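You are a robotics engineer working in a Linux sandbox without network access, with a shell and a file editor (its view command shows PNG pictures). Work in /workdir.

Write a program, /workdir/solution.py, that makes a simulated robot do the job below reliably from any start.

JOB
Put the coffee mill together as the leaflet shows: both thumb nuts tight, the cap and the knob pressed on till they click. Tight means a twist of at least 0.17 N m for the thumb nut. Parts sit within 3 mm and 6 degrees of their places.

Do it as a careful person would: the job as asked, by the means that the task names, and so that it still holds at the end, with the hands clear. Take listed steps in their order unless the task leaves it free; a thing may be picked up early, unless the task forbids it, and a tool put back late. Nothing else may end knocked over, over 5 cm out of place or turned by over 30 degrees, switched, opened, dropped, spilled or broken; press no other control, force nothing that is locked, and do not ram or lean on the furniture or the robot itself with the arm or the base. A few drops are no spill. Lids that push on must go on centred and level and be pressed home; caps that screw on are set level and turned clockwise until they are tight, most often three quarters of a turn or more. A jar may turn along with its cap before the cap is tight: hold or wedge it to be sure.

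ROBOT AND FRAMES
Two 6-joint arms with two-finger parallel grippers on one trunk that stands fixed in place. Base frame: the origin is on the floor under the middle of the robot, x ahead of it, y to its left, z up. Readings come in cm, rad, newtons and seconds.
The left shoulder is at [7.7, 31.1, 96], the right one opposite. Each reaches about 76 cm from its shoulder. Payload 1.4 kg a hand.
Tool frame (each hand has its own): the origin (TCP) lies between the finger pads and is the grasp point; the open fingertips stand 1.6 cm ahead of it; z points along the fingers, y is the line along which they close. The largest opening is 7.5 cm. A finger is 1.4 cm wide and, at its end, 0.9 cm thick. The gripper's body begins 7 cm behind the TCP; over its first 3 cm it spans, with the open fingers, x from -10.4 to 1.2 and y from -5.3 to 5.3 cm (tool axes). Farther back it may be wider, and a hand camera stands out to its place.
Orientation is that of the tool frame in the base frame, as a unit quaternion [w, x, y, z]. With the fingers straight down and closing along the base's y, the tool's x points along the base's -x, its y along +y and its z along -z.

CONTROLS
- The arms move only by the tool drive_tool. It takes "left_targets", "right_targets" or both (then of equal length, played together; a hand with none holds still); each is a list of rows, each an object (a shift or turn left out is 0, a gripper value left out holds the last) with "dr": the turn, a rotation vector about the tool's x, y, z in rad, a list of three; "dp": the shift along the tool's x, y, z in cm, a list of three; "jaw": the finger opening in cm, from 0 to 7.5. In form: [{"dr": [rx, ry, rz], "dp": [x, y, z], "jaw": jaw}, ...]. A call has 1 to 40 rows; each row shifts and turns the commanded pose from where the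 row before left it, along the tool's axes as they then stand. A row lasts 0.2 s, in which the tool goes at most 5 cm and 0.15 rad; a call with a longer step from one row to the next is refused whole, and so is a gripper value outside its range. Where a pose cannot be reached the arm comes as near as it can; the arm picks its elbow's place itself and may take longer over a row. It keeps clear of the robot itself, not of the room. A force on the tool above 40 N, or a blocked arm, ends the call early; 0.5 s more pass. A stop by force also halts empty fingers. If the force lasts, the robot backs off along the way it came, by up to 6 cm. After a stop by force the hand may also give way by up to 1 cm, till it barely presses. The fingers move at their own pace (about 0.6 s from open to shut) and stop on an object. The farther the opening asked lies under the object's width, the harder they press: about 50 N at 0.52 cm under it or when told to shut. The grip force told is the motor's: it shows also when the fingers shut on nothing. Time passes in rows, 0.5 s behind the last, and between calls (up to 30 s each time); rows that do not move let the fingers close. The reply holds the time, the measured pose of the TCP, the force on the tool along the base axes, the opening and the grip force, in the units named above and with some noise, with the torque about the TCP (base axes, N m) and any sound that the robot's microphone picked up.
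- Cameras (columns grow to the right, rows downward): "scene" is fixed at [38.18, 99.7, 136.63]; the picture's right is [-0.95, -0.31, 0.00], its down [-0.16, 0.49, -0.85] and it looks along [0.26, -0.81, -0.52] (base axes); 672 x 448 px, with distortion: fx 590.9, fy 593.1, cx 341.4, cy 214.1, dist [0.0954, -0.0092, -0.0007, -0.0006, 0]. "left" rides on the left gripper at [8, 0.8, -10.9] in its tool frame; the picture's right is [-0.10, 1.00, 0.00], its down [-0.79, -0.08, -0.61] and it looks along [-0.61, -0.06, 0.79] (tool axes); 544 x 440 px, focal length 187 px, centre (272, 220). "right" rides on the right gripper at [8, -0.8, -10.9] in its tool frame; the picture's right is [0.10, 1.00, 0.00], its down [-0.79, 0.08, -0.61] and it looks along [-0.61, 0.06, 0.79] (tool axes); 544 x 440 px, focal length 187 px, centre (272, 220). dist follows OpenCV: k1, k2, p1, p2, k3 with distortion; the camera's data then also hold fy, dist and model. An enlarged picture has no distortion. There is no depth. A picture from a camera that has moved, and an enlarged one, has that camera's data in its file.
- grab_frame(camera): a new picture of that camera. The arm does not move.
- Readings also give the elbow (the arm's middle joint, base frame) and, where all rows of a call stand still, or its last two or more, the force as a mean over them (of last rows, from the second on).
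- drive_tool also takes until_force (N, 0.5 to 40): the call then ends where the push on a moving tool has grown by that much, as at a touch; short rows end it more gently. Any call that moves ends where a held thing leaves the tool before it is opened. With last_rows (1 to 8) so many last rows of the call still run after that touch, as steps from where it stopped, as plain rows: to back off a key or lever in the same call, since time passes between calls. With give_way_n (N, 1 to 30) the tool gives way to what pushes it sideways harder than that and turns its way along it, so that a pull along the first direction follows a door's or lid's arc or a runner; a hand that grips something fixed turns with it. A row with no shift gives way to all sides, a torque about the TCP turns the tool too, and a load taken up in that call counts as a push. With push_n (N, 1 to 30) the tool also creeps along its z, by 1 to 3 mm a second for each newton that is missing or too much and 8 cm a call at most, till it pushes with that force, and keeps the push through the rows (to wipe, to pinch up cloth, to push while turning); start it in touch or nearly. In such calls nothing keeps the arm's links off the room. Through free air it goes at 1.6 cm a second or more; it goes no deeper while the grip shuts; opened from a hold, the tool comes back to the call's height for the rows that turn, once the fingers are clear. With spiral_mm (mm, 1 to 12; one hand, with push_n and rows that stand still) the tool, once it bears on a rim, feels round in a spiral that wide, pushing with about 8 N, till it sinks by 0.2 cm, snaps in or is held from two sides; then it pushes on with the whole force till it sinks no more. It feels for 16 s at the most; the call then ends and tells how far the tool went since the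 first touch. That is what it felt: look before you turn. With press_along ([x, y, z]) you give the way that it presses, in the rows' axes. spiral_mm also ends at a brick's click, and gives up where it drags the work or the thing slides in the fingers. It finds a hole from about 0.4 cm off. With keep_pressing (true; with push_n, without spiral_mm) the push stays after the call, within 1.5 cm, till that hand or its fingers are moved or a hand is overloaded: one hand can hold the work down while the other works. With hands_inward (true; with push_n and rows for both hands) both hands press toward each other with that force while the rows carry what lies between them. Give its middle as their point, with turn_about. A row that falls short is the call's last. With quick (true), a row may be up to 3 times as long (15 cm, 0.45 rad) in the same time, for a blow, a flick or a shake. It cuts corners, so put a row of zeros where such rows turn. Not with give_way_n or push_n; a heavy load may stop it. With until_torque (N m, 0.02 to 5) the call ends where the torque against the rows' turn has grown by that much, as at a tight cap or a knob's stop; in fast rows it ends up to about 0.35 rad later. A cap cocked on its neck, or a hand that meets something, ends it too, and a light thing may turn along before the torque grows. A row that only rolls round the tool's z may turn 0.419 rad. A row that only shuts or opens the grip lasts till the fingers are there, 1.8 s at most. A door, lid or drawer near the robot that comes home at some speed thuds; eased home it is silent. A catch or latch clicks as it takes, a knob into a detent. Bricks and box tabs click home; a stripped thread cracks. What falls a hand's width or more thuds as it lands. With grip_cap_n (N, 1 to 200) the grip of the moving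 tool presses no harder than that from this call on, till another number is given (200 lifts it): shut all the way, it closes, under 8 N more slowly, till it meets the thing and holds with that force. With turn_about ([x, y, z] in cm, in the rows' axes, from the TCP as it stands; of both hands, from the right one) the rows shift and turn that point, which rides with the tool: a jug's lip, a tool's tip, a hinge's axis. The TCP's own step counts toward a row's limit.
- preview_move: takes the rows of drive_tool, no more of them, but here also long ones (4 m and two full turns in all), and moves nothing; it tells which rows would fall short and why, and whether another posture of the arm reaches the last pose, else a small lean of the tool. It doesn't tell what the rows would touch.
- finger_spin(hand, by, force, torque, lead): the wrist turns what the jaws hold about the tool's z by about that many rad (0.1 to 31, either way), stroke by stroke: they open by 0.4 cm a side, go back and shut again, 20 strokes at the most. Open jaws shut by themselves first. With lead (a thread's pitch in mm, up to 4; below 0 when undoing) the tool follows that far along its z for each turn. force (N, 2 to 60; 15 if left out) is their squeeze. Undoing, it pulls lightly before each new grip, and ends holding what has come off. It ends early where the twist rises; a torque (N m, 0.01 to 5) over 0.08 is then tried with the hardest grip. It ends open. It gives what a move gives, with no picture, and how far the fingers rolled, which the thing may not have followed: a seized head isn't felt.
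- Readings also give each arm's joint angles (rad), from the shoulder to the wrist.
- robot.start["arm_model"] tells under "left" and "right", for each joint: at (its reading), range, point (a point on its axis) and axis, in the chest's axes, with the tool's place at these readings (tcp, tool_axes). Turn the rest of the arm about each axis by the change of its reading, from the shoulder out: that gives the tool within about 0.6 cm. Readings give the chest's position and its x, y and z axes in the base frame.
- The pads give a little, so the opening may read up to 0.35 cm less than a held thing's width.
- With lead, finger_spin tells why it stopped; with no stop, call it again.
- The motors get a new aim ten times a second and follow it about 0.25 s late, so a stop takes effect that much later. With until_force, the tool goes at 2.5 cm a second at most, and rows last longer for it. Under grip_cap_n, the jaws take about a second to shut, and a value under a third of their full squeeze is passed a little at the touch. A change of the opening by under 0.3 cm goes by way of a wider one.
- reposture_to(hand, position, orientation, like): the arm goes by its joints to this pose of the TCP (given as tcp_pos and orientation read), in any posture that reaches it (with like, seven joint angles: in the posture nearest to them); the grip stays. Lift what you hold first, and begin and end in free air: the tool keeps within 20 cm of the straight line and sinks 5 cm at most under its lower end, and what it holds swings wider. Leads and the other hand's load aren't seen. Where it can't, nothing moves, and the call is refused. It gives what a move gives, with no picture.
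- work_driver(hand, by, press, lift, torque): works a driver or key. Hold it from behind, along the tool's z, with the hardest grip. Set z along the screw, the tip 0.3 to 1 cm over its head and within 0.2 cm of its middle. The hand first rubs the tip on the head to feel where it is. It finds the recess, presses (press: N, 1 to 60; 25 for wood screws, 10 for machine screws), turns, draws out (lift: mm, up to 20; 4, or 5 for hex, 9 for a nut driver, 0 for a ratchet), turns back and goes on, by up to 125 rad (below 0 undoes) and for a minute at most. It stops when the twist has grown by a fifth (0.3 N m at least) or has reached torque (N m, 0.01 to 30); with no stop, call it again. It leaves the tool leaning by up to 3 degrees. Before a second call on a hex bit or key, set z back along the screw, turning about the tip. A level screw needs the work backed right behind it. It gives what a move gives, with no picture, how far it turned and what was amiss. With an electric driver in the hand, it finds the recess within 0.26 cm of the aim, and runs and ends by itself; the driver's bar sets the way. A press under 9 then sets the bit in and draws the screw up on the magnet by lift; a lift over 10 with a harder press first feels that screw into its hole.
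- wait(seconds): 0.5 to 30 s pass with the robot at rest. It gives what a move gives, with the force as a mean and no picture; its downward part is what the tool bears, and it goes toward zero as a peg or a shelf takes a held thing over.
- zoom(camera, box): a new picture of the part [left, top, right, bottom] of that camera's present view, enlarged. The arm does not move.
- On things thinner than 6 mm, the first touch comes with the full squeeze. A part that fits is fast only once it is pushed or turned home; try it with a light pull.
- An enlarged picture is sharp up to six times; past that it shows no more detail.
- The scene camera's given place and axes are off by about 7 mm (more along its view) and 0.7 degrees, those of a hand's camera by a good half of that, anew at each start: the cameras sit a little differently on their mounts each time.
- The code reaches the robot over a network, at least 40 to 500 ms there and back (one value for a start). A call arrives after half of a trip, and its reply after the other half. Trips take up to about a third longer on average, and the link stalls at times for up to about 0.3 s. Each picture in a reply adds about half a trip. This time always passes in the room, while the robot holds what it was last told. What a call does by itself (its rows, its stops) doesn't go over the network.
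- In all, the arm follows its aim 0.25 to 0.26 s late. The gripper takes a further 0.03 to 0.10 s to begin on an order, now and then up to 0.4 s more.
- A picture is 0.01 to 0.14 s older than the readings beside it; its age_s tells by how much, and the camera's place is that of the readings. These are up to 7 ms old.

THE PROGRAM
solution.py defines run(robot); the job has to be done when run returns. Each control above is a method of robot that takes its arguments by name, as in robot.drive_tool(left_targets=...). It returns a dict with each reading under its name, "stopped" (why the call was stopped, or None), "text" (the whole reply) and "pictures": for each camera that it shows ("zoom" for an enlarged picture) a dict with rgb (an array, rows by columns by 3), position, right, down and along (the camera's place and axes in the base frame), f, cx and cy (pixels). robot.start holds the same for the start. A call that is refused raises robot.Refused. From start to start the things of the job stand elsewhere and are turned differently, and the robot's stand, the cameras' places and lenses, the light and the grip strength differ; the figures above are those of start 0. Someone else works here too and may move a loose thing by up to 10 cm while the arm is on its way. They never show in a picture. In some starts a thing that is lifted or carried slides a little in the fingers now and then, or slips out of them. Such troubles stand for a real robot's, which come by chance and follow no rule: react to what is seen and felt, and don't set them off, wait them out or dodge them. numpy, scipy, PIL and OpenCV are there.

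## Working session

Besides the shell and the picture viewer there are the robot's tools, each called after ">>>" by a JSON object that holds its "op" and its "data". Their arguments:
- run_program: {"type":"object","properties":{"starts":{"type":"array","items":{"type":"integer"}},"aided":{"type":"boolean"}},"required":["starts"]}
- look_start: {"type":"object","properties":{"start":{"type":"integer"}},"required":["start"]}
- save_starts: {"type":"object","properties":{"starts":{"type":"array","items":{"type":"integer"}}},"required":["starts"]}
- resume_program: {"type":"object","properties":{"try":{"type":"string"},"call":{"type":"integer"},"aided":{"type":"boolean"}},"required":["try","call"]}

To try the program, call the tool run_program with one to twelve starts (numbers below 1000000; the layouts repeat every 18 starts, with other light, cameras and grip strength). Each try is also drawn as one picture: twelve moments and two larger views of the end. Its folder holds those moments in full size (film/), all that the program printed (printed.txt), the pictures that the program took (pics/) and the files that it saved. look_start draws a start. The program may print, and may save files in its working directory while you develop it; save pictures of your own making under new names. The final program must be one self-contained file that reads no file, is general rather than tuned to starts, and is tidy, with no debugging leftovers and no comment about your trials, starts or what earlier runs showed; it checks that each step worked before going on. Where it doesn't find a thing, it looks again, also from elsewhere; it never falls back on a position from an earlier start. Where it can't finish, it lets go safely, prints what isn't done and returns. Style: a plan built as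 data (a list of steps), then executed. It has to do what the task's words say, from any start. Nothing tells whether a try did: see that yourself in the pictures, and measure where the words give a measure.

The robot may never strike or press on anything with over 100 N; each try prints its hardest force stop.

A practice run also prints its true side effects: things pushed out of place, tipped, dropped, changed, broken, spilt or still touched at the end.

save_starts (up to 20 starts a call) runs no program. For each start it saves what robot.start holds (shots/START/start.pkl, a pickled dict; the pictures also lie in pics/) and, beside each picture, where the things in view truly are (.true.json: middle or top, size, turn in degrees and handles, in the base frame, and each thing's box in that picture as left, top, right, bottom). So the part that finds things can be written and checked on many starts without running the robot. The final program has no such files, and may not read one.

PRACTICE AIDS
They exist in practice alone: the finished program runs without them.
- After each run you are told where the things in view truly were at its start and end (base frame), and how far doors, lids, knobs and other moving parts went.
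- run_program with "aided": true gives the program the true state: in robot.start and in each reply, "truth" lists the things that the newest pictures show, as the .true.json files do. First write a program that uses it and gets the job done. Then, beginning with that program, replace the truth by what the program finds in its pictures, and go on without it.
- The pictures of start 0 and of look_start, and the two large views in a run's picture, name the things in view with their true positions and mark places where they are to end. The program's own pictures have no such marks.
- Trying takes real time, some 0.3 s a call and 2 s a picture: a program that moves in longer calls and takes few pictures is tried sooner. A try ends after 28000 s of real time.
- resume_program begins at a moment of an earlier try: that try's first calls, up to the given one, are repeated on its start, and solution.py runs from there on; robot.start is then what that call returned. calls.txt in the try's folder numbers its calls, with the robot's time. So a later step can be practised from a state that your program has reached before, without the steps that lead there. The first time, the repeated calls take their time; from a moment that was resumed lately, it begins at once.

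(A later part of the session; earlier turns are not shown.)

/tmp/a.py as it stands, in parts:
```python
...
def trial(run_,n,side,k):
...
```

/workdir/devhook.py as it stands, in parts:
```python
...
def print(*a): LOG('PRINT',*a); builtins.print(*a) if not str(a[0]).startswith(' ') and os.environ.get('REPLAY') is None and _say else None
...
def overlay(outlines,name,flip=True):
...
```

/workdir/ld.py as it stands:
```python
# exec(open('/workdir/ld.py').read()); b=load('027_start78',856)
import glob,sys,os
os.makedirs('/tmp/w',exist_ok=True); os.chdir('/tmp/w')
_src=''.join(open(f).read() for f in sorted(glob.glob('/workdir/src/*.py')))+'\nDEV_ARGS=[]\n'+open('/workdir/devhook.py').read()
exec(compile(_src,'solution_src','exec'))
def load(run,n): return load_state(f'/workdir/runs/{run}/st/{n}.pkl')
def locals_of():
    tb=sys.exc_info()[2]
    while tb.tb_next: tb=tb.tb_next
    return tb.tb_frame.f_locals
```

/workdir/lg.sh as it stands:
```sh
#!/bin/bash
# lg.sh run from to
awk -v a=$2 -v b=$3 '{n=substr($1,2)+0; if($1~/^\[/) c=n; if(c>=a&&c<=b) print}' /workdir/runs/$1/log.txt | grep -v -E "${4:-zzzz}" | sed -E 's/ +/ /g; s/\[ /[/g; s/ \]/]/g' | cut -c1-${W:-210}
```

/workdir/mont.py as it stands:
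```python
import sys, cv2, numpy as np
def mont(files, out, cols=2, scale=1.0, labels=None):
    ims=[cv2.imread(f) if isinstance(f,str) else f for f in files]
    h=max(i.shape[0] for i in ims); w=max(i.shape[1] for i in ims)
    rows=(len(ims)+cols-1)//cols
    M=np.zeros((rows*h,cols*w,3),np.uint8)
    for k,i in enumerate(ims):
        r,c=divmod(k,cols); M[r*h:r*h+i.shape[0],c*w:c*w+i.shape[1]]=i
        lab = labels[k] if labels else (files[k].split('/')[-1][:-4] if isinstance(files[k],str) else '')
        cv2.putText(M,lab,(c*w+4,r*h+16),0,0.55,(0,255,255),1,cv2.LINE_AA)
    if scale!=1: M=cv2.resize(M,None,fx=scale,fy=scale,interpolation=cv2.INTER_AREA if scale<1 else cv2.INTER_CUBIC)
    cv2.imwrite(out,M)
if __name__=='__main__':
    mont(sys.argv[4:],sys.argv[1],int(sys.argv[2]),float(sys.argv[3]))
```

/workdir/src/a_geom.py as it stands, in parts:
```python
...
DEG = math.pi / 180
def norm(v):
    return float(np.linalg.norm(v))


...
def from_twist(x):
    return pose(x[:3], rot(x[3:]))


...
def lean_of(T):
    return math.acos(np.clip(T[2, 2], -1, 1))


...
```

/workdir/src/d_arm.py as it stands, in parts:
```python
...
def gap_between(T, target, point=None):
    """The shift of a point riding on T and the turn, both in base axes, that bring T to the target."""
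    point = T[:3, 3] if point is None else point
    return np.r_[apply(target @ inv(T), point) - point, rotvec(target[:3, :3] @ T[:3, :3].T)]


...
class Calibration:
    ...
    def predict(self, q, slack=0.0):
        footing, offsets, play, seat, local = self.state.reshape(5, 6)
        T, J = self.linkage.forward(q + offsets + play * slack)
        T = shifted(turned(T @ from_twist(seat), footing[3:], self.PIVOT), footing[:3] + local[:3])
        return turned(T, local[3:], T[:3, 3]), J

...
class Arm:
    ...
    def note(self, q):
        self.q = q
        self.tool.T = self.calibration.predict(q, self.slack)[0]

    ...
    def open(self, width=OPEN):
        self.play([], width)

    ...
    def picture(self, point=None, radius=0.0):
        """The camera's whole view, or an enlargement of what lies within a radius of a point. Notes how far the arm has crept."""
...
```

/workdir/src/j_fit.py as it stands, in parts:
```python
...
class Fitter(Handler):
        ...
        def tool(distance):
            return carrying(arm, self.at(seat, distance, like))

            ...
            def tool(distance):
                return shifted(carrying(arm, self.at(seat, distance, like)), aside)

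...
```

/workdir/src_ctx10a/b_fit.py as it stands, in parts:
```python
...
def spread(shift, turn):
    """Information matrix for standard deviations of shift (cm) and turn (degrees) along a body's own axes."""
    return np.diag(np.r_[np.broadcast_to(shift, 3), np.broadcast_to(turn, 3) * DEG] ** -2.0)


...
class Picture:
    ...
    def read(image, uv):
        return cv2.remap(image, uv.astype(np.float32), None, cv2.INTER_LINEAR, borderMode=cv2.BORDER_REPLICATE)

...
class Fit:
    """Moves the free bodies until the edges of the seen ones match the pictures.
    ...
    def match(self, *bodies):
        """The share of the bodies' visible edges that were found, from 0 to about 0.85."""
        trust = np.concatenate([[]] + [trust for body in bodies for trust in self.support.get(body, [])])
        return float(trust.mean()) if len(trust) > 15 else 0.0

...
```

```bash
cd /workdir && export OMP_NUM_THREADS=1 && cat src/b_fit.py | sed -n 1,251p
```

```text
# ---------------------------------------------------------------- fitting shapes to pictures

def spread(shift, turn):
    """Information matrix for standard deviations of shift (cm) and turn (degrees) along a body's own axes."""
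    return np.diag(np.r_[np.broadcast_to(shift, 3), np.broadcast_to(turn, 3) * DEG] ** -2.0)


class Body:
    """A pose in its parent's frame, or in the base frame, with an optional shape."""

    def __init__(self, name, shape=None, T=None, parent=None):
        self.name, self.shape, self.parent = name, shape, parent
        self.T = np.eye(4) if T is None else T

    def chain(self):
        return [self] + (self.parent.chain() if self.parent else [])

    @property
    def world(self):
        return self.parent.world @ self.T if self.parent else self.T

    @property
    def place(self):
        return self.world[:3, 3]

    def attach(self, parent):
        T = self.world
        self.parent, self.T = parent, inv(parent.world) @ T if parent else T


class Picture:
    """An undistorted picture taken by a camera body, with its colour gradients."""

    def __init__(self, data, camera):
        self.camera, self.rgb, self.f = camera, data["rgb"], float(data["f"])
        self.centre = np.array([data["cx"] - 0.5, data["cy"] - 0.5])
        self.size = np.array(self.rgb.shape[1::-1])
        self.smooth = cv2.GaussianBlur(self.rgb.astype(np.float32), (0, 0), 0.8)
        self.gx = cv2.Sobel(self.smooth, -1, 1, 0, scale=1 / 8)
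        self.gy = cv2.Sobel(self.smooth, -1, 0, 1, scale=1 / 8)
        self.grain = float(np.quantile(np.linalg.norm(self.gx[::3, ::3], axis=2), 0.3))
        self.maps = {}

    def pixels(self, local):
        return self.centre + self.f * local[..., :2] / np.maximum(local[..., 2:], 0.5)

    def project(self, points):
        return self.pixels(apply(inv(self.camera.world), points))

    def inside(self, uv, margin=3):
        return ((uv > margin) & (uv < self.size - 1 - margin)).all(-1)

    @staticmethod
    def read(image, uv):
        return cv2.remap(image, uv.astype(np.float32), None, cv2.INTER_LINEAR, borderMode=cv2.BORDER_REPLICATE)

    def strength(self, rise, brightness):
        ratio = np.maximum(rise, 0) / (1.2 * self.grain + 0.25 + 0.008 * brightness)
        return ratio ** 2 / (ratio ** 2 + 2)

    def crossings(self, uv, normals, width):
        """The sharp edges along short lines through the points: their offsets and strengths."""
        steps = np.arange(-width - 3, width + 4)
        line = uv[:, None] + steps[:, None] * normals[:, None]
        side = 1.5 * normals[:, None, ::-1] * [1, -1]
        gx, gy = (sum(self.read(g, line + k * side) for k in (-1, 0, 1)) / 3 for g in (self.gx, self.gy))
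        nx, ny = normals.T[:, :, None, None].astype(np.float32)
        across = np.linalg.norm(gx * nx + gy * ny, axis=2)
        along = np.linalg.norm(gy * nx - gx * ny, axis=2)[:, 3:-3]
        mid, before, after = across[:, 3:-3], across[:, 2:-4], across[:, 4:-2]
        rise = mid - np.minimum(across[:, :-6], across[:, 6:]) - 1.2 * along
        weight = self.strength(rise, self.read(self.smooth, line[:, 3:-3]).mean(2)) * ((mid >= before) & (mid > after))
        weight *= self.inside(line[:, 3:-3], 1) * (0.4 + 0.6 * mid / (mid.max(1, keepdims=True) + 1e-6))
        offset = steps[3:-3] + np.clip(0.5 * (before - after) / np.minimum(before - 2 * mid + after, -1e-6), -0.5, 0.5)
        best = np.argsort(-weight, axis=1)[:, :5]
        return np.take_along_axis(offset, best, 1), np.take_along_axis(weight, best, 1)

    def edge_maps(self, slack):
        """For eight directions, how strong an edge lies within slack pixels of each pixel."""
        if not self.maps:
            xx, xy, yy = (self.gx ** 2).sum(2), (self.gx * self.gy).sum(2), (self.gy ** 2).sum(2)
            size = np.sqrt(xx + yy)
            rise = size - cv2.morphologyEx(size, cv2.MORPH_OPEN, np.ones((7, 7), np.uint8))
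            strong = self.strength(0.7 * rise, self.smooth.mean(2))
            angle = np.arctan2(2 * xy, xx - yy)
            self.maps[0] = [(255 * strong * np.clip(4 * np.cos(angle - k * math.pi / 4) - 2.6, 0, 1)).astype(np.uint8)
                            for k in range(8)]
        if slack not in self.maps:
            disc = cv2.getStructuringElement(cv2.MORPH_ELLIPSE, (2 * slack + 1,) * 2)
            self.maps[slack] = [cv2.blur(cv2.dilate(layer, disc), (slack | 1,) * 2) for layer in self.maps[0]]
        return np.asarray(self.maps[slack])

    def near_edge(self, uv, radius):
        """Which of the pixels have a clear edge within the radius."""
        distance = cv2.distanceTransform((self.edge_maps(1).max(0) < 150).astype(np.uint8), cv2.DIST_L2, 3)
        return distance[tuple(np.clip(uv, 0, self.size - 1).astype(int).T[::-1])] < radius


class Outline:
    """Points spread evenly over those edges of a body that a picture should show."""

    def __init__(self, picture, body, others=(), count=250):
        self.picture, self.body = picture, body
        shape, eye = body.shape, picture.camera.place
        view = inv(picture.camera.world) @ body.world
        ends = shape.points[shape.edges_from(inv(view)[:3, 3])]
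        depths = apply(view, ends)[..., 2:]
        ends = ends + (ends[:, ::-1] - ends) * np.clip((4 - depths) / (np.abs(depths[:, ::-1] - depths) + 1e-9), 0, 1)
        uv = picture.pixels(apply(view, ends))
        lengths = np.linalg.norm(uv[:, 1] - uv[:, 0], axis=1) * (depths > 4).any(1)[:, 0]
        lengths *= ((uv.max(1) > 0) & (uv.min(1) < picture.size)).all(1)
        total = np.cumsum(lengths) + 1e-9
        marks = np.arange(0.5, total[-1], max(2.5, total[-1] / (4 * count)))
        which = np.searchsorted(total, marks)
        a, b = ends[which, 0], ends[which, 1]
        points = a + ((total[which] - marks) / lengths[which])[:, None] * (b - a)
        keep = np.flatnonzero(picture.inside(picture.pixels(apply(view, points))))
        for other in [body] + [o for o in others if o is not body]:
            if len(keep):
                back = inv(other.world)
                keep = keep[~other.shape.hides(apply(back, eye), apply(back @ body.world, points[keep]))]
        if len(keep) > count:
            keep = keep[np.linspace(0, len(keep) - 1, count).astype(int)]
        self.points = points[keep]
        self.tangents = ((b - a) / np.linalg.norm(b - a, axis=1, keepdims=True))[keep]

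    def __len__(self):
        return len(self.points)

    def project(self):
        view = inv(self.picture.camera.world) @ self.body.world
        local = apply(view, self.points)
        uv = self.picture.pixels(local)
        run = self.picture.pixels(local + 0.01 * self.tangents @ view[:3, :3].T) - uv
        return local, uv, run[:, ::-1] * [1, -1] / (np.linalg.norm(run, axis=1, keepdims=True) + 1e-12)

    def search(self, width):
        local, self.uv, self.normals = self.project()
        self.scale = self.picture.f / max(float(np.median(local[:, 2])), 2.0)
        self.width = int(np.clip(width * self.scale, 3, 40))
        self.offsets, self.weights = self.picture.crossings(self.uv, self.normals, self.width)

    def misfit(self, sigma):
        """Per point, the softly chosen distance to an edge in pixels and the trust in it."""
        self.local, uv, _ = self.project()
        gaps = self.offsets - ((uv - self.uv) * self.normals).sum(1, keepdims=True)
        likely = self.weights * np.exp(-0.5 * (gaps / sigma) ** 2)
        total = likely.sum(1)
        return (likely * gaps).sum(1) / (total + 1e-9), total / (total + 0.15)

    def pull(self):
        """How each point's pixel distance changes with its position in the base frame."""
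        depth = np.maximum(self.local[:, 2:], 0.5)
        back = -(self.normals * self.local[:, :2]).sum(1, keepdims=True) / depth
        return self.picture.f / depth * np.c_[self.normals, back] @ self.picture.camera.world[:3, :3].T

    def jacobian(self, free):
        pull, points = self.pull(), apply(self.body.world, self.points)
        J = np.zeros((len(self), 6 * len(free)))
        for k, body in enumerate(free):
            sign = (body in self.body.chain()) - (body in self.picture.camera.chain())
            if sign:
                T = body.world
                J[:, 6 * k:6 * k + 6] = sign * np.c_[pull @ T[:3, :3], np.cross(points - T[:3, 3], pull) @ T[:3, :3]]
        return J

    def scores(self, shifts, slack):
        """Edge support for the body under each shift (base frame), with slack in cm."""
        local, _, normals = self.project()
        picture = self.picture
        maps = picture.edge_maps(int(np.clip(round(slack * picture.f / np.median(local[:, 2])), 1, 12)))
        layer = np.round(np.arctan2(normals[:, 1], normals[:, 0]) * 8 / math.pi).astype(int) % 8
        moves = (shifts @ picture.camera.world[:3, :3]).astype(np.float32)
        uv = picture.pixels(local.astype(np.float32) + moves[:, None])
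        u, v = np.clip(uv + 0.5, 0, picture.size - 1).astype(int).transpose(2, 0, 1)
        return (maps[layer, v, u] * picture.inside(uv, 1)).mean(1) / 255


class Fit:
    """Moves the free bodies until the edges of the seen ones match the pictures.

    views: (picture, body) pairs; priors: body -> (expected pose, information matrix);
    width: how far the edges may be off at first, in cm.
    """

    def __init__(self, views, priors, others=(), width=0.3):
        self.free = list(priors)
        self.covariance = np.linalg.inv(self.prior(priors)[0])
        for band in [w for w in (width, width / 3) if w > 0.1] + [0.06]:
            self.outlines = [o for o in (Outline(picture, body, others) for picture, body in views) if len(o) > 5]
            for outline in self.outlines:
                outline.search(band)
            for share in (0.5, 0.5, 0.35, 0.25, 0.18, 0.12):
                self.step(priors, share)
        self.support = {}
        for outline in self.outlines:
            trust = outline.misfit(self.noise(outline) + 0.3)[1]
            self.support.setdefault(outline.body, []).append(trust)

    @staticmethod
    def noise(outline):
        return math.hypot(0.5, 0.012 * outline.scale)

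    def prior(self, priors):
        H, g = np.zeros((6 * len(self.free),) * 2), np.zeros(6 * len(self.free))
        for k, body in enumerate(self.free):
            expected, information = priors[body]
            part = slice(6 * k, 6 * k + 6)
            H[part, part], g[part] = information, information @ to_twist(inv(body.T) @ expected)
        return H, g

    def step(self, priors, share):
        H, g = self.prior(priors)
        for outline in self.outlines:
            sigma = max(share * outline.width, self.noise(outline))
            gaps, trust = outline.misfit(sigma)
            J = outline.jacobian(self.free)
            weights = trust / sigma ** 2 * min(0.5, 40 / len(outline))
            H += J.T @ (J * weights[:, None])
            g += J.T @ (gaps * weights)
        self.covariance = np.linalg.inv(H)
        for body, change in zip(self.free, (self.covariance @ g).reshape(-1, 6)):
            body.T = body.T @ from_twist(change)

    def match(self, *bodies):
        """The share of the bodies' visible edges that were found, from 0 to about 0.85."""
        trust = np.concatenate([[]] + [trust for body in bodies for trust in self.support.get(body, [])])
        return float(trust.mean()) if len(trust) > 15 else 0.0

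    def information(self, body):
        k = 6 * self.free.index(body)
        return np.linalg.inv(self.covariance[k:k + 6, k:k + 6])


def best_of(body, starts, attempt, riders=()):
    """Tries a fit from each first pose of a body, and leaves it and the riders as the best one has them.

    attempt gives a score and a fit; so does this.
    """
    bodies, results = [body, *riders], []
    first = [rider.T for rider in riders]
    for start in starts:
        for each, T in zip(bodies, [start] + first):
            each.T = T
        results.append((*attempt(), [each.T for each in bodies]))
    score, fit, poses = max(results, key=lambda result: result[0], default=(0.0, None, [body.T] + first))
    for each, T in zip(bodies, poses):
        each.T = T
    return score, fit
```

```bash
cd /workdir && cat devhook.py | head -120; ls runs | tail -25
```

```text
# ======== dev hooks
import pickle, time, sys, os, traceback, builtins
np.set_printoptions(precision=2,suppress=True,linewidth=200)
_log=open('log.txt','w'); _calls=[0]; _clock=[0.]
def LOG(*a): builtins.print(f'[{_calls[0]} {_clock[0]:.0f}s]',*a,file=_log,flush=True)
def print(*a): LOG('PRINT',*a); builtins.print(*a) if not str(a[0]).startswith(' ') and os.environ.get('REPLAY') is None and _say else None
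_say=True
class Proxy:
    def __init__(s,robot):
        s._r=robot; s.start=robot.start; s.Refused=robot.Refused; s._f=open('replies.pkl','wb') if 'keep' in DEV_ARGS and not isinstance(robot,Replay) else None
        s._keep('start',{},robot.start)
    def _keep(s,name,kw,r):
        if not s._f: return
        r=dict(r); r['pictures']={k:{**v,'rgb':cv2.imencode('.png',v['rgb'],[cv2.IMWRITE_PNG_COMPRESSION,1])[1]} for k,v in r.get('pictures',{}).items()}
        pickle.dump((name,kw,r),s._f); s._f.flush()
    def __getattr__(s,name):
        def call(**kw):
            try: r=getattr(s._r,name)(**kw)
            except s.Refused as e: LOG('   TEXT refused',name,e); raise
            _calls[0]+=1; _clock[0]=r.get('clock',_clock[0]); s._keep(name,kw,r)
            extra=[l for l in r.get('text','').split('\n') if not l.startswith(('left_','right_','clock','chest','left joints','right joints')) and l.strip()]
            if name in('drive_tool','reposture_to') and (extra or r.get('stopped')): LOG('   TEXT',extra,r.get('stopped'))
            return r
        return call
class Replay:
    class Refused(Exception): pass
        s.f=open(path,'rb'); s.start=s.next()[2]
    def next(s):
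        name,kw,r=pickle.load(s.f)
        for v in r['pictures'].values(): v['rgb']=cv2.imdecode(v['rgb'],1)
        return name,kw,r
    def __getattr__(s,name):
        def call(**kw):
            n,_,r=s.next()
            if n!=name: raise SystemExit(f'replay diverged at {_calls[0]}: wanted {name}, had {n}')
            return r
        return call
def overlay(outlines,name,flip=True):
    pics=[]
    for o in outlines:
        if o.picture not in pics: pics.append(o.picture)
    ims=[]
    for p in pics:
        im=(255*np.clip(p.rgb[:,:,::-1]/max(60,np.quantile(p.rgb[::4,::4],.995)),0,1)**.65).astype(np.uint8).copy()
        for o in outlines:
            if o.picture is p:
                t=o.misfit(Fit.noise(o)+.3)[1]
                for (u,v),tt in zip(o.project()[1],t): cv2.circle(im,(int(u*16),int(v*16)),13,(0,255,0) if tt>.5 else (255,0,255),-1,cv2.LINE_AA,4)
        ims.append(im[::-1,::-1])
    if ims:
        os.makedirs('ov',exist_ok=True); cv2.imwrite(f'ov/{_calls[0]:04d}_{name.replace(" ","_")}.jpg',np.hstack(ims),[cv2.IMWRITE_JPEG_QUALITY,88])
_last={}
_fit_init=Fit.__init__
def _fi(s,*a,**k): _fit_init(s,*a,**k); _last['fit']=s
Fit.__init__=_fi
def hook(cls,name,after):
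    if not hasattr(cls,name): return
    f=getattr(cls,name)
    def g(s,*a,**k):
        t=time.process_time(); r=f(s,*a,**k); _last['cpu']=time.process_time()-t; after(s,r,*a,**k); return r
    setattr(cls,name,g)
_learn=Arm.learn
def _l(s,fit):
    before=s.prior()[0]; seen=s.T; _learn(s,fit); g=gap_between(before,seen)
    LOG('  learn',s.side,'surprise',g[:3],g[3:]/DEG,'rest',norm(gap_between(seen,s.T)[:3]).__round__(3),{b.name:round(fit.match(b),2) for b in fit.support})
    overlay(fit.outlines,'learn_'+s.side) if 'ovl' in DEV_ARGS else None
Arm.learn=_l
hook(Arm,'play',lambda s,r,aims,*a,**k:LOG('   play',s.side,len(aims),'at',s.T[:3,3],'lag',s.lag/DEG,'sag',s.sag/DEG,'F',s.force,'jaw',s.jaw))
_settle=Arm.settle
def _s(s,target,side,ahead,turn,point,*a,**k):
    ride=apply(inv(s.T),point); n=_calls[0]; r=_settle(s,target,side,ahead,turn,point,*a,**k)
    LOG('  settle %.1f'%r,_calls[0]-n,gap_between(s.T,target,apply(s.T,ride))*[1,1,1,57.3,57.3,57.3]); return r
Arm.settle=_s
hook(Bench,'place_camera',lambda s,r,arm:LOG('camera',arm.side,arm.camera.T[:3,3],round(_last['fit'].match(arm.fingers),2)))
hook(Bench,'find_part',lambda s,r,arm,kind,*a,**k:LOG('find',kind.name,None if r is None else r.place,'cpu %.1f'%_last['cpu']))
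def _ex(s,r,arm,part,*a,**k):
    f=_last['fit']; 
    if not f.outlines: return
    p=f.outlines[-1].picture; pts=apply(part.world,part.kind.skin); pts=pts[~part.shape.hides(apply(inv(part.world),p.camera.place),part.kind.skin)]
    LOG('  examine',part.name,round(r,2),part.place,round(yaw_of(part.world)/DEG,1),'hue',np.median(hues(p.read(p.smooth,p.project(pts)[None])[0]),axis=0)); overlay(f.outlines,'examine_'+part.name)
hook(Bench,'examine',_ex)
exec(open('/workdir/devmore.py').read())
_run=run
def run(robot):
    t=time.process_time()
    try: _run(Proxy(robot))
    except Exception: LOG(traceback.format_exc()); builtins.print(traceback.format_exc()[-130:])
    LOG('cpu',time.process_time()-t)
if __name__=='__main__' and os.environ.get('REPLAY'): run(Replay(os.environ['REPLAY']))
027_start82
027_start84
027_start85
027_start86
027_start88
028_start0
028_start1
028_start12
028_start14
028_start2
028_start3
028_start4
028_start5
028_start6
028_start9
029_start0
029_start1
029_start12
029_start14
029_start2
029_start3
029_start4
029_start5
029_start6
029_start9
```

```bash
cd /workdir && grep -n "learn\|PRINT\|DROP\|examine" runs/029_start14/log.txt | sed -n 14,60p | cut -c1-200; cat runs/029_start14/printed.txt
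```

```text
37:[23 26s]   examine coil spring 0.71 [59.07 36.63 74.49] 0.0 hue [ 0.01 -0.08]
40:[24 26s]   learn right surprise [ 0.02 -0.02 -0.07] [-0.02 -0.02 -0.03] rest 0.005 {'mill': 0.8, 'tray': 0.81}
41:[26 26s]   examine hopper 0.82 [ 66.76 -22.61  74.53] 72.8 hue [ 0.54 -0.58]
43:[27 26s]   examine crank 0.72 [ 48.08 -14.8   75.61] -106.7 hue [ 0.01 -0.11]
45:[28 26s]   examine hopper cover 0.72 [ 58.66 -14.84  74.55] -0.0 hue [ 0.02 -0.12]
47:[29 26s]   examine setting ring 0.75 [ 44.32 -27.4   74.55] 0.0 hue [-0.62 -0.9 ]
49:[30 26s]   examine crank knob 0.82 [ 54.43 -28.74  74.49] -0.0 hue [ 0.87 -0.08]
51:[31 26s]   examine spindle cap 0.83 [ 56.52 -22.02  74.45] 0.0 hue [ 0.12 -0.82]
53:[31 26s] PRINT chosen ['cone burr', 'spindle cap']
57:[33 93s]   learn left surprise [-0.7   0.07 -0.13] [-0.11  0.15  0.24] rest 0.0 {'mill': 0.75, 'tray': 0.85}
58:[34 93s]   examine cone burr 0.79 [56.38 27.81 74.54] -5.1 hue [ 0.06 -0.18]
68:[41 107s] DROP cone burr [52.26 33.67 74.5 ] 45.214600454288885
73:[45 112s]   learn left surprise [-0.01 -0.15 -0.18] [-0.14  0.16  0.19] rest 0.0 {'mill': 0.81, 'tray': 0.85}
74:[47 112s]   examine cone burr 0.81 [51.57 33.78 75.81] -24.7 hue [ 0.04 -0.17]
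76:[47 112s] PRINT cone burr [51.6 33.8 75.8] 97
81:[49 134s]   learn left surprise [ 0.25 -0.13  0.76] [ 0.5  -1.91  0.38] rest 0.001 {'mill': 0.73, 'tray': 0.86}
83:[50 134s]   examine cone burr 0.16 [51.47 33.65 75.82] -19.9 hue [ 0.   -0.14]
84:[51 134s]   examine cone burr 0.18 [52.18 34.55 75.13] -28.9 hue [ 0.02 -0.16]
85:[52 134s]   examine cone burr 0.15 [51.16 33.7  76.5 ] -16.9 hue [ 0.01 -0.12]
86:[53 134s]   examine cone burr 0.19 [52.54 34.48 74.44] -29.8 hue [ 0.03 -0.14]
87:[54 134s]   examine cone burr 0.08 [50.63 33.15 77.18] -33.1 hue [-0.11  0.03]
88:[54 134s] PRINT the cone burr is not where it was
92:[57 146s]   learn left surprise [-0.46  0.02 -0.72] [ 0.01  1.46 -0.44] rest 0.001 {'mill': 0.68, 'tray': 0.86}
93:[59 146s]   examine cone burr 0.5 [52.11 33.22 74.49] -2.6 hue [ 0.04 -0.17]
94:[60 146s]   examine cone burr 0.49 [52.11 33.23 74.49] -3.0 hue [ 0.04 -0.17]
95:[61 146s]   examine cone burr 0.71 [51.08 33.73 75.78] -24.3 hue [ 0.04 -0.16]
97:[61 146s] PRINT cone burr [51.1 33.7 75.8] 97
102:[63 167s]   learn left surprise [0.28 0.17 0.42] [-0.09 -1.46  0.7 ] rest 0.0 {'mill': 0.74, 'tray': 0.83}
103:[64 167s]   examine cone burr 0.09 [50.82 33.93 75.78] -20.5 hue [-0.12  0.03]
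104:[65 167s]   examine cone burr 0.08 [51.24 33.85 75.1 ] -22.4 hue [-0.12  0.03]
105:[66 167s]   examine cone burr 0.08 [50.45 34.18 76.45] -21.4 hue [-0.12  0.03]
106:[67 167s]   examine cone burr 0.16 [52.61 33.23 74.48] -23.3 hue [ 0.02 -0.15]
107:[68 167s]   examine cone burr 0.09 [50.08 34.39 77.11] -21.1 hue [-0.12  0.03]
108:[68 167s] PRINT the cone burr is not where it was
111:[70 173s]   learn left surprise [-0.11  0.18  0.03] [-0.11  0.13 -0.63] rest 0.0 {'mill': 0.73, 'tray': 0.82}
112:[72 173s]   examine cone burr 0.26 [54.87 32.29 75.82] -23.9 hue [ 0.04 -0.16]
113:[73 173s]   examine cone burr 0.24 [62.29 35.71 78.07] 2.3 hue [-0.14  0.04]
114:[74 173s]   examine cone burr 0.22 [62.79 41.72 78.06] 155.5 hue [-0.15  0.06]
116:[75 173s]   learn right surprise [-0.05 -0.01 -0.05] [-0.01  0.01 -0.02] rest 0.005 {'mill': 0.77, 'tray': 0.84}
120:[78 199s]   learn left surprise [ 0.21 -0.03 -0.33] [ 0.14  0.39 -0.05] rest 0.001 {'mill': 0.83, 'tray': 0.83}
121:[80 199s]   examine cone burr 0.8 [51.85 33.74 75.87] -25.2 hue [ 0.05 -0.18]
122:[81 199s]   examine cone burr 0.31 [63.67 41.03 78.07] 42.7 hue [-0.16  0.06]
124:[81 199s] PRINT cone burr [51.9 33.7 75.9] 97
130:[84 216s]   learn left surprise [ 0.26 -0.24  0.15] [ 0.2  -0.96  0.21] rest 0.0 {'mill': 0.73, 'tray': 0.82}
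131:[85 216s]   examine cone burr 0.15 [52.06 33.59 75.89] -20.2 hue [-0.03 -0.1 ]
132:[86 216s]   examine cone burr 0.16 [52.61 34.36 75.2 ] -26.1 hue [ 0.03 -0.14]
133:[87 216s]   examine cone burr 0.17 [51.73 33.63 76.55] -16.6 hue [-0.05 -0.07]
chosen ['cone burr', 'spindle cap']
cone burr [51.6 33.8 75.8] 97
the cone burr is not where it was
cone burr [51.1 33.7 75.8] 97
the cone burr is not where it was
cone burr [51.9 33.7 75.9] 97
the cone burr is not where it was
cone burr [52.1 33.7 75.9] 97
the cone burr is not where it was
cone burr [51.7 33.6 75.7] 97
the cone burr is not where it was
spindle cap [ 55.6 -22.2  74.4] 0
```

```bash
cd /workdir && export OMP_NUM_THREADS=1 && cat > /tmp/b.py <<'EOF'
exec(open('/tmp/a.py').read().split('ims=[]')[0])
for k,a in enumerate((('029_start14',47,'left',1),('029_start1',146,'right',-3),('029_start6',140,'left',-4))):
    b,arm,f=trial(*a); p=arm.picture(); first=arm.T
    builtins.print(f[-14:],'tilt',180-lean_of(arm.T)/DEG, arm.T[:3,3], arm.q/DEG)
    marks=[b.mill]+b.trays+b.parts
    rng=np.random.default_rng(0); res=[]
    for i in range(25):
        arm.tool.T=first@from_twist(rng.normal(size=6)*np.r_[[.4]*3,[1.5*DEG]*3]*bool(i))
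        pri={arm.tool:(first,spread(2,5))}
        for w in (1.5,.4): fit=Fit([(p,m) for m in marks],pri,b.screens,w)
        res.append((fit.match(*marks),arm.T,fit))
    res.sort(key=lambda r:-r[0])
    for s,T,fit in res[:3]+res[10:11]:
        builtins.print(round(s,3),G(gap_between(first,T)),{m.name:round(fit.match(m),2) for m in fit.support})
    arm.tool.T=res[0][1]; _calls[0]=k; overlay(res[0][2].outlines,'best')
EOF
python /tmp/b.py; ls /tmp/w/ov | head -20
```

```text
/064_left.json tilt 8.363377641304169 [53.83 32.97 83.59] [ -1.8   61.62  44.62  72.09  86.86 -25.65]
0.696 [ 0.84 -0.25  0.82  0.6  -2.34 -0.18] {'mill': 0.67, 'tray': 0.77, 'grounds cup': 0.74, 'spindle': 0.63, 'ring burr': 0.64, 'thumb nut': 0.74, 'coil spring': 0.65, 'hopper': 0.62, 'crank knob': 0.0, 'cone burr': 0.38}
0.696 [ 0.84 -0.25  0.82  0.6  -2.34 -0.18] {'mill': 0.68, 'tray': 0.77, 'grounds cup': 0.74, 'spindle': 0.63, 'ring burr': 0.64, 'thumb nut': 0.74, 'coil spring': 0.65, 'hopper': 0.62, 'crank knob': 0.0, 'cone burr': 0.38}
0.694 [ 0.84 -0.25  0.82  0.6  -2.34 -0.19] {'mill': 0.67, 'tray': 0.76, 'grounds cup': 0.74, 'spindle': 0.63, 'ring burr': 0.64, 'thumb nut': 0.77, 'coil spring': 0.65, 'hopper': 0.65, 'crank knob': 0.0, 'cone burr': 0.38}
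0.497 [ 0.58 -0.5   1.25  2.63 -1.39  0.1 ] {'mill': 0.36, 'tray': 0.47, 'grounds cup': 0.54, 'spindle': 0.6, 'ring burr': 0.39, 'thumb nut': 0.7, 'coil spring': 0.62, 'hopper': 0.21, 'crank knob': 0.0, 'cone burr': 0.56}
212_right.json tilt 2.72741029328958 [ 51.22 -26.37  83.69] [  7.88  67.03  34.12  77.61  90.56 -19.22]
0.191 [ 0.56 -0.2  -2.06  4.06  2.94  3.83] {'mill': 0.2, 'tray': 0.48, 'spindle': 0.32, 'ring burr': 0.29, 'hopper': 0.02, 'crank': 0.03, 'hopper cover': 0.05, 'setting ring': 0.1, 'cone burr': 0.1, 'crank knob': 0.12}
0.17 [-0.38 -0.44 -2.82  2.99  4.28 -0.53] {'mill': 0.16, 'tray': 0.42, 'spindle': 0.32, 'crank': 0.05, 'hopper cover': 0.05, 'setting ring': 0.06, 'cone burr': 0.04, 'crank knob': 0.01}
0.167 [ 1.48 -0.19 -2.72  2.5   5.16  0.99] {'mill': 0.1, 'tray': 0.41, 'spindle': 0.32, 'hopper': 0.01, 'crank': 0.13, 'hopper cover': 0.07, 'spindle cap': 0.0, 'setting ring': 0.04, 'cone burr': 0.15, 'crank knob': 0.07}
0.147 [-2.03 -0.76 -2.09  4.09  0.02 -1.89] {'mill': 0.11, 'tray': 0.17, 'spindle': 0.37, 'ring burr': 0.0, 'hopper': 0.05, 'crank': 0.11, 'hopper cover': 0.1, 'setting ring': 0.13, 'cone burr': 0.23, 'crank knob': 0.09}
/151_left.json tilt 49.91758108812368 [50.13 28.82 82.8 ] [  4.4   25.96 124.95 -16.26  95.06   5.48]
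0.679 [ 0.01 -0.2  -0.09  0.16  0.35 -0.13] {'mill': 0.72, 'tray': 0.79, 'grounds cup': 0.77, 'spindle': 0.62, 'ring burr': 0.78, 'thumb nut': 0.57, 'coil spring': 0.57, 'cone burr': 0.02}
0.679 [ 0.01 -0.2  -0.09  0.16  0.35 -0.13] {'mill': 0.72, 'tray': 0.79, 'grounds cup': 0.77, 'spindle': 0.62, 'ring burr': 0.78, 'thumb nut': 0.57, 'coil spring': 0.57, 'cone burr': 0.02}
0.679 [ 0.01 -0.2  -0.09  0.16  0.35 -0.13] {'mill': 0.72, 'tray': 0.79, 'grounds cup': 0.77, 'spindle': 0.62, 'ring burr': 0.78, 'thumb nut': 0.57, 'coil spring': 0.56, 'cone burr': 0.02}
0.678 [ 0.01 -0.2  -0.09  0.16  0.34 -0.13] {'mill': 0.72, 'tray': 0.79, 'grounds cup': 0.76, 'spindle': 0.62, 'ring burr': 0.77, 'thumb nut': 0.57, 'coil spring': 0.56, 'cone burr': 0.02}
0000_best.jpg
0000_post.jpg
0001_best.jpg
0002_best.jpg
```

```bash
cd /workdir && python mont.py v/a.png 2 1.3 /tmp/w/ov/0000_best.jpg /tmp/w/ov/0001_best.jpg
```

```text
(no output)
```

View /workdir/v/a.png

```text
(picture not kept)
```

```bash
cd /workdir && export OMP_NUM_THREADS=1 && cat > /tmp/b.py <<'EOF'
exec(open('/tmp/a.py').read().split('ims=[]')[0])
for k,a in enumerate((('029_start1',146,'right',-3),('029_start14',47,'left',1))):
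    b,arm,f=trial(*a); p=arm.picture(); first=arm.T; q0=arm.q.copy()
    builtins.print(f[-14:],'tilt',180-lean_of(arm.T)/DEG, arm.T[:3,3], arm.q/DEG)
    marks=[b.mill]+b.trays+b.parts
    res=[]
    for j in (2,3,4):
      for d in np.arange(-12,12.1,1.5):
        arm.note(q0+np.eye(6)[j]*d*DEG); T0=arm.T
        pri={arm.tool:(T0,spread(.7,1.5))}
        for w in (1.5,.4): fit=Fit([(p,m) for m in marks],pri,b.screens,w)
        res.append((fit.match(*marks),arm.T,fit,j,d))
    res.sort(key=lambda r:-r[0])
    for s,T,fit,j,d in res[:4]:
        J=arm.calibration.predict(q0)[1]
        builtins.print(j,d,round(s,3),G(gap_between(first,T)),'dq',np.linalg.solve(J,gap_between(first,T))/DEG,{m.name:round(fit.match(m),2) for m in fit.support})
    arm.tool.T=res[0][1]; _calls[0]=k; overlay(res[0][2].outlines,'best')
EOF
python /tmp/b.py; W=200 ./lg.sh 029_start1 140 160 | head -30
```

```text
212_right.json tilt 2.72741029328958 [ 51.22 -26.37  83.69] [  7.88  67.03  34.12  77.61  90.56 -19.22]
2 7.5 0.656 [-2.62 -0.33 -1.79 -0.86  6.03 -0.07] dq [ 0.04 -1.27  7.89 -0.53  0.02  0.11] {'mill': 0.75, 'tray': 0.76, 'spindle': 0.64, 'crank': 0.67, 'hopper cover': 0.64, 'spindle cap': 0.0, 'setting ring': 0.58, 'cone burr': 0.47, 'crank knob': 0.17}
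2 6.0 0.651 [-2.63 -0.33 -1.79 -0.87  6.02 -0.07] dq [ 0.04 -1.29  7.94 -0.56  0.03  0.12] {'mill': 0.75, 'tray': 0.75, 'spindle': 0.65, 'crank': 0.67, 'hopper cover': 0.64, 'spindle cap': 0.0, 'setting ring': 0.58, 'cone burr': 0.42, 'crank knob': 0.18}
2 4.5 0.53 [-2.89 -0.25 -2.24  0.52  3.57 -0.29] dq [ -0.18  -9.35  24.14 -11.32  -1.01   0.05] {'mill': 0.27, 'tray': 0.79, 'spindle': 0.54, 'crank': 0.65, 'hopper cover': 0.64, 'spindle cap': 0.0, 'setting ring': 0.55, 'cone burr': 0.6, 'crank knob': 0.22}
2 9.0 0.45 [-2.34 -0.09 -1.8  -1.63  7.48  1.11] dq [ 0.56  4.25 -2.54  5.92  0.62 -0.52] {'mill': 0.18, 'tray': 0.61, 'spindle': 0.35, 'crank': 0.66, 'hopper cover': 0.57, 'spindle cap': 0.0, 'setting ring': 0.86, 'cone burr': 0.25, 'crank knob': 0.23}
/064_left.json tilt 8.363377641304169 [53.83 32.97 83.59] [ -1.8   61.62  44.62  72.09  86.86 -25.65]
2 -3.0 0.697 [ 0.84 -0.25  0.82  0.6  -2.35 -0.18] dq [ 0.5  -0.94 -0.15 -1.29  0.56  0.26] {'mill': 0.68, 'tray': 0.77, 'grounds cup': 0.74, 'spindle': 0.63, 'ring burr': 0.64, 'thumb nut': 0.74, 'coil spring': 0.65, 'hopper': 0.62, 'crank knob': 0.0, 'cone burr': 0.38}
3 -1.5 0.694 [ 0.84 -0.25  0.82  0.6  -2.34 -0.18] dq [ 0.5  -0.93 -0.16 -1.28  0.56  0.25] {'mill': 0.67, 'tray': 0.76, 'grounds cup': 0.74, 'spindle': 0.63, 'ring burr': 0.64, 'thumb nut': 0.77, 'coil spring': 0.65, 'hopper': 0.62, 'crank knob': 0.0, 'cone burr': 0.38}
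2 0.0 0.694 [ 0.84 -0.25  0.82  0.6  -2.35 -0.18] dq [ 0.49 -0.95 -0.14 -1.29  0.56  0.25] {'mill': 0.66, 'tray': 0.78, 'grounds cup': 0.74, 'spindle': 0.63, 'ring burr': 0.64, 'thumb nut': 0.74, 'coil spring': 0.65, 'hopper': 0.59, 'crank knob': 0.0, 'cone burr': 0.38}
3 0.0 0.694 [ 0.84 -0.25  0.82  0.6  -2.35 -0.18] dq [ 0.49 -0.95 -0.14 -1.29  0.56  0.25] {'mill': 0.66, 'tray': 0.78, 'grounds cup': 0.74, 'spindle': 0.63, 'ring burr': 0.64, 'thumb nut': 0.74, 'coil spring': 0.65, 'hopper': 0.59, 'crank knob': 0.0, 'cone burr': 0.38}
[140 322s] play left 4 at [44.01 29.88 99.08] lag [0.29 0.89 -0.76 0.45 0.37 0.45] sag [0.03 0.01 -0.05 0.02 0.04 -0.01] F [-1.7 0.8 -1.1] jaw 7.5
[141 322s] learn left surprise [0.05 -0.04 0.04] [0.05 -0.07 0.] rest 0.0 {'mill': 0.81, 'tray': 0.85}
[142 322s] find crank knob None cpu 5.6
[142 322s] route right [[41.0, -27.0, 99.0]] cpu 0.3
[143 334s] play right 16 at [40.45 -27.04 99.48] lag [-0.14 -0.66 -0.6 0.35 -0.21 -0.09] sag [0.02 0.03 -0.13 0.04 0.02 0.04] F [-0.6 0.5 -1.5] jaw 7.43
[144 334s] learn right surprise [-0.01 0.08 -0.18] [-0.1 0.11 -0.02] rest 0.0 {'mill': 0.61, 'tray': 0.82}
[146 334s] examine crank knob 0.82 [47.56 -26.54 75.79] 39.6 hue [0.93 -0.12]
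[146 334s] find crank knob [47.56 -26.54 75.79] cpu 5.5
[146 334s] PRINT crank knob [47.6 -26.5 75.8] 90
[146 334s] STATE crank knob 146
[146 334s] pick crank knob right score -0.64 tilt 80 heads [39.9 6.26]
[146 334s] route right [[50.0, -25.0, 83.0]] cpu 0.4
[147 349s] play right 9 at [51.42 -24.53 83.] lag [0.31 0.8 0.07 3.72 0.26 0.56] sag [0.03 0.04 -0.13 0.02 0.03 0.06] F [-3.3 -1.1 -0.2] jaw 7.43
[148 349s] PRINT the right camera does not make out the mill and the trays
[148 349s] PRINT crank knob [47.6 -26.5 75.8] 90
[148 349s] STATE crank knob 148
[148 349s] pick crank knob right score -0.64 tilt 80 heads [39.9 6.26]
[148 349s] route right [[50.0, -25.0, 83.0]] cpu 0.4
[149 363s] resync right moved [-0.1 0.56 -0.89 -0.89 -0.04 -0.05]
[150 364s] play right 1 at [51.1 -24.45 82.51] lag [0.26 -0.7 0.2 4.07 0.4 0.52] sag [0.03 0.04 -0.1 0.05 0.02 0.07] F [2.4 0.8 -0.4] jaw 7.43
[151 364s] learn right surprise [-0.07 0.15 0.11] [-0.61 -0.35 0.08] rest 0.0 {'mill': 0.62, 'tray': 0.75}
[152 364s] examine crank knob 0.83 [47.97 -26.28 76.3] 39.9 hue [0.99 -0.16]
[153 366s] play right 3 at [49.87 -24.55 79.41] lag [-0.33 0.79 0.29 -0.19 -0.27 -0.27] sag [0.03 0.05 -0.13 0.08 0.03 0.08] F [1.9 -0.5 -0.2] jaw 4.05
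[154 367s] play right 4 at [49.24 -24.82 76.71] lag [-0.32 -0.16 -0.16 -0.02 0.3 -0.28] sag [0.03 0.05 -0.15 0.1 0.03 0.09] F [2.6 1.4 1.5] jaw 4.05
[155 368s] play right 1 at [49.72 -24.85 77.87] lag [-0.39 0.29 -0.65 0.39 0.15 -0.16] sag [0.02 0.05 -0.18 0.13 0.03 0.09] F [2.3 1.1 -0.4] jaw 4.05
[156 369s] play right 1 at [49.58 -24.89 77.49] lag [-0.16 0.21 0.43 -0.49 0.25 -0.16] sag [0.02 0.05 -0.18 0.13 0.03 0.09] F [0.9 0.9 0.4] jaw 4.05
[156 369s] settle 0.6 2 [0.09 0.05 0.08 0.05 -0.48 -0.11]
[157 371s] play right 0 at [49.54 -24.92 77.36] lag [-0.14 0.18 0.15 -0.28 0.24 -0.16] sag [0.02 0.05 -0.18 0.13 0.03 0.09] F [0.4 0.5 0.6] jaw 2.6
[158 372s] play right 3 at [49.37 -24.92 79.74] lag [-0.17 -0.74 -1.08 0.58 0.11 -0.16] sag [0.02 0.05 -0.18 0.13 0.03 0.09] F [0.6 0.4 -0.4] jaw 2.6
[159 372s] inspect 0.8425356852369774 inhand [-0.26 -0.01 0.41 57.29 -0.14 -0.32]
```

```bash
cd /workdir && cat > /tmp/c.py <<'EOF'
import json,glob,sys,numpy as np
np.set_printoptions(precision=2,suppress=True,linewidth=200)
run,a,b=sys.argv[1],int(sys.argv[2]),int(sys.argv[3])
for f in sorted(glob.glob(f'runs/{run}/pics/*.json')):
    n=int(f.split('/')[-1][:3])
    if a<=n<=b:
        v=json.load(open(f)); print(f.split('/')[-1],np.array(v['position']),round(np.degrees(np.arcsin(v['along'][2])),2),v.get('age_s'))
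EOF
python /tmp/c.py 029_start1 208 222; sed -n 145,154p runs/029_start1/calls.txt | cut -c1-150; python /tmp/c.py 029_start14 62 72;  python - <<'EOF'
import pickle,glob,numpy as np
s=pickle.load(open(glob.glob('/workdir/shots/*/start.pkl')[0],'rb')); print(np.degrees(s['arm_model']['right']['range']).round(0).tolist())
EOF
```

```text
208_zoom.json [ 26.7  -13.04 104.83] -19.79 0.044
212_right.json [ 46.64 -29.26  94.1 ] -51.43 0.043
215_right.json [ 46.58 -29.4   93.45] -52.7 0.019
216_zoom.json [ 46.59 -29.4   93.45] -52.7 0.037
221_zoom.json [ 46.49 -29.45  90.73] -53.23 0.028
145 334.3 s zoom
146 339.6 s zoom
147 348.8 s drive_tool
148 349.0 s grab_frame
149 362.7 s reposture_to
150 363.6 s drive_tool
151 363.7 s grab_frame
152 364.2 s zoom
153 365.8 s drive_tool
154 367.3 s drive_tool
064_left.json [45.71 37.   93.78] -49.11 0.104
065_zoom.json [45.62 37.   93.51] -49.62 0.111
066_zoom.json [45.62 37.01 93.51] -49.62 0.11
067_zoom.json [45.62 37.01 93.51] -49.62 0.132
069_zoom.json [45.62 37.01 93.51] -49.63 0.111
070_zoom.json [45.62 37.01 93.5 ] -49.63 0.11
[[-148.0, 173.0], [-88.0, 118.0], [0.0, 0.0], [2.0, 175.0], [-88.0, 88.0], [2.0, 178.0], [-118.0, 118.0]]
```

```bash
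cd /workdir && python - <<'EOF'
import json,numpy as np
np.set_printoptions(precision=3,suppress=True)
for f in ('212_right','215_right','216_zoom'):
    v=json.load(open(f'runs/029_start1/pics/{f}.json')); print(f,{k:v[k] for k in ('position','right','down','along','age_s')})
EOF
ls runs/029_start1/pics | sed -n '/^20[89]/,/^217/p' | grep png; python mont.py v/a.png 2 1 runs/029_start1/pics/212_right.png runs/029_start1/pics/215_right.png
```

```text
212_right {'position': [46.64, -29.26, 94.1], 'right': [-0.5408, 0.841, -0.0175], 'down': [0.6518, 0.4321, 0.6234], 'along': [0.5318, 0.3257, -0.7818], 'age_s': 0.043}
215_right {'position': [46.58, -29.4, 93.45], 'right': [-0.5441, 0.8389, -0.0082], 'down': [0.6647, 0.4371, 0.6058], 'along': [0.5118, 0.3242, -0.7955], 'age_s': 0.019}
216_zoom {'position': [46.59, -29.4, 93.45], 'right': [-0.5441, 0.8389, -0.0083], 'down': [0.6647, 0.4371, 0.6058], 'along': [0.5119, 0.3242, -0.7955], 'age_s': 0.037}
208_zoom.png
212_right.png
215_right.png
216_zoom.png
221_zoom.png
223_right.png
224_zoom.png
```

View /workdir/v/a.png

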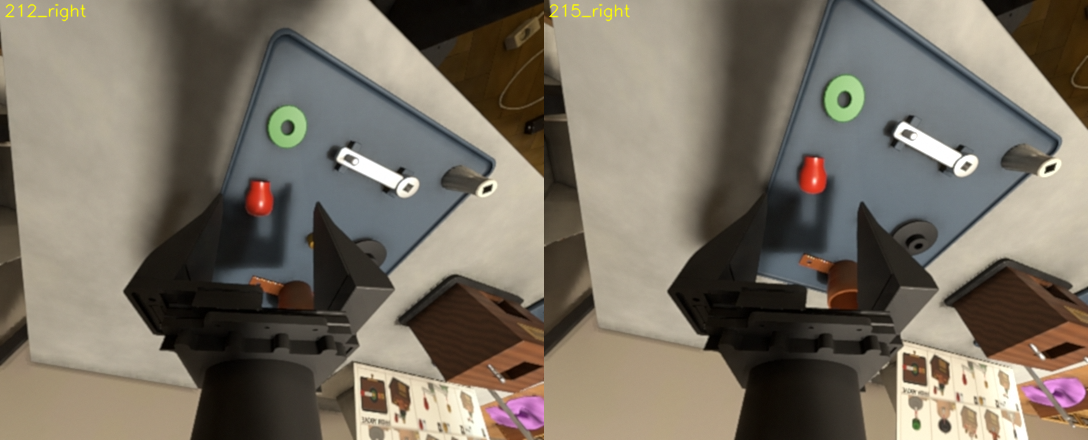

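```bash
cd /workdir && python - <<'EOF'
import json,glob,numpy as np
d=[]
for run in sorted(glob.glob('runs/027_start*'))+sorted(glob.glob('runs/029_start*')):
    fs=sorted(glob.glob(run+'/pics/*.json'),key=lambda f:int(f.split('/')[-1].split('_')[0])); prev=None
    for f in fs:
        n=int(f.split('/')[-1].split('_')[0]); v=json.load(open(f)); 
        if 'position' not in v: continue
        p=np.array(v['position'])
        if prev and n==prev[0]+1 and np.linalg.norm(p-prev[1])<3 and 'zoom' not in prev[2]: d.append((np.linalg.norm(p-prev[1]),prev[2]))
        prev=(n,p,f)
x=np.array([a for a,_ in d]); print(len(x),[(t,(x>t).mean().round(3)) for t in (.02,.05,.1,.15,.2,.3,.5)])
print([(round(a,2),f[5:]) for a,f in sorted(d)[-12:]])
EOF
```

```text
1362 [(0.02, np.float64(0.114)), (0.05, np.float64(0.037)), (0.1, np.float64(0.018)), (0.15, np.float64(0.01)), (0.2, np.float64(0.004)), (0.3, np.float64(0.001)), (0.5, np.float64(0.0))]
[(np.float64(0.15), '027_start82/pics/757_right.json'), (np.float64(0.16), '029_start14/pics/161_left.json'), (np.float64(0.16), '027_start82/pics/729_right.json'), (np.float64(0.17), '027_start82/pics/235_right.json'), (np.float64(0.17), '027_start76/pics/693_right.json'), (np.float64(0.19), '029_start14/pics/118_left.json'), (np.float64(0.22), '027_start85/pics/880_left.json'), (np.float64(0.22), '029_start14/pics/073_left.json'), (np.float64(0.26), '027_start85/pics/405_left.json'), (np.float64(0.28), '029_start14/pics/064_left.json'), (np.float64(0.31), '029_start14/pics/140_left.json'), (np.float64(0.5), '029_start14/pics/088_left.json')]
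```

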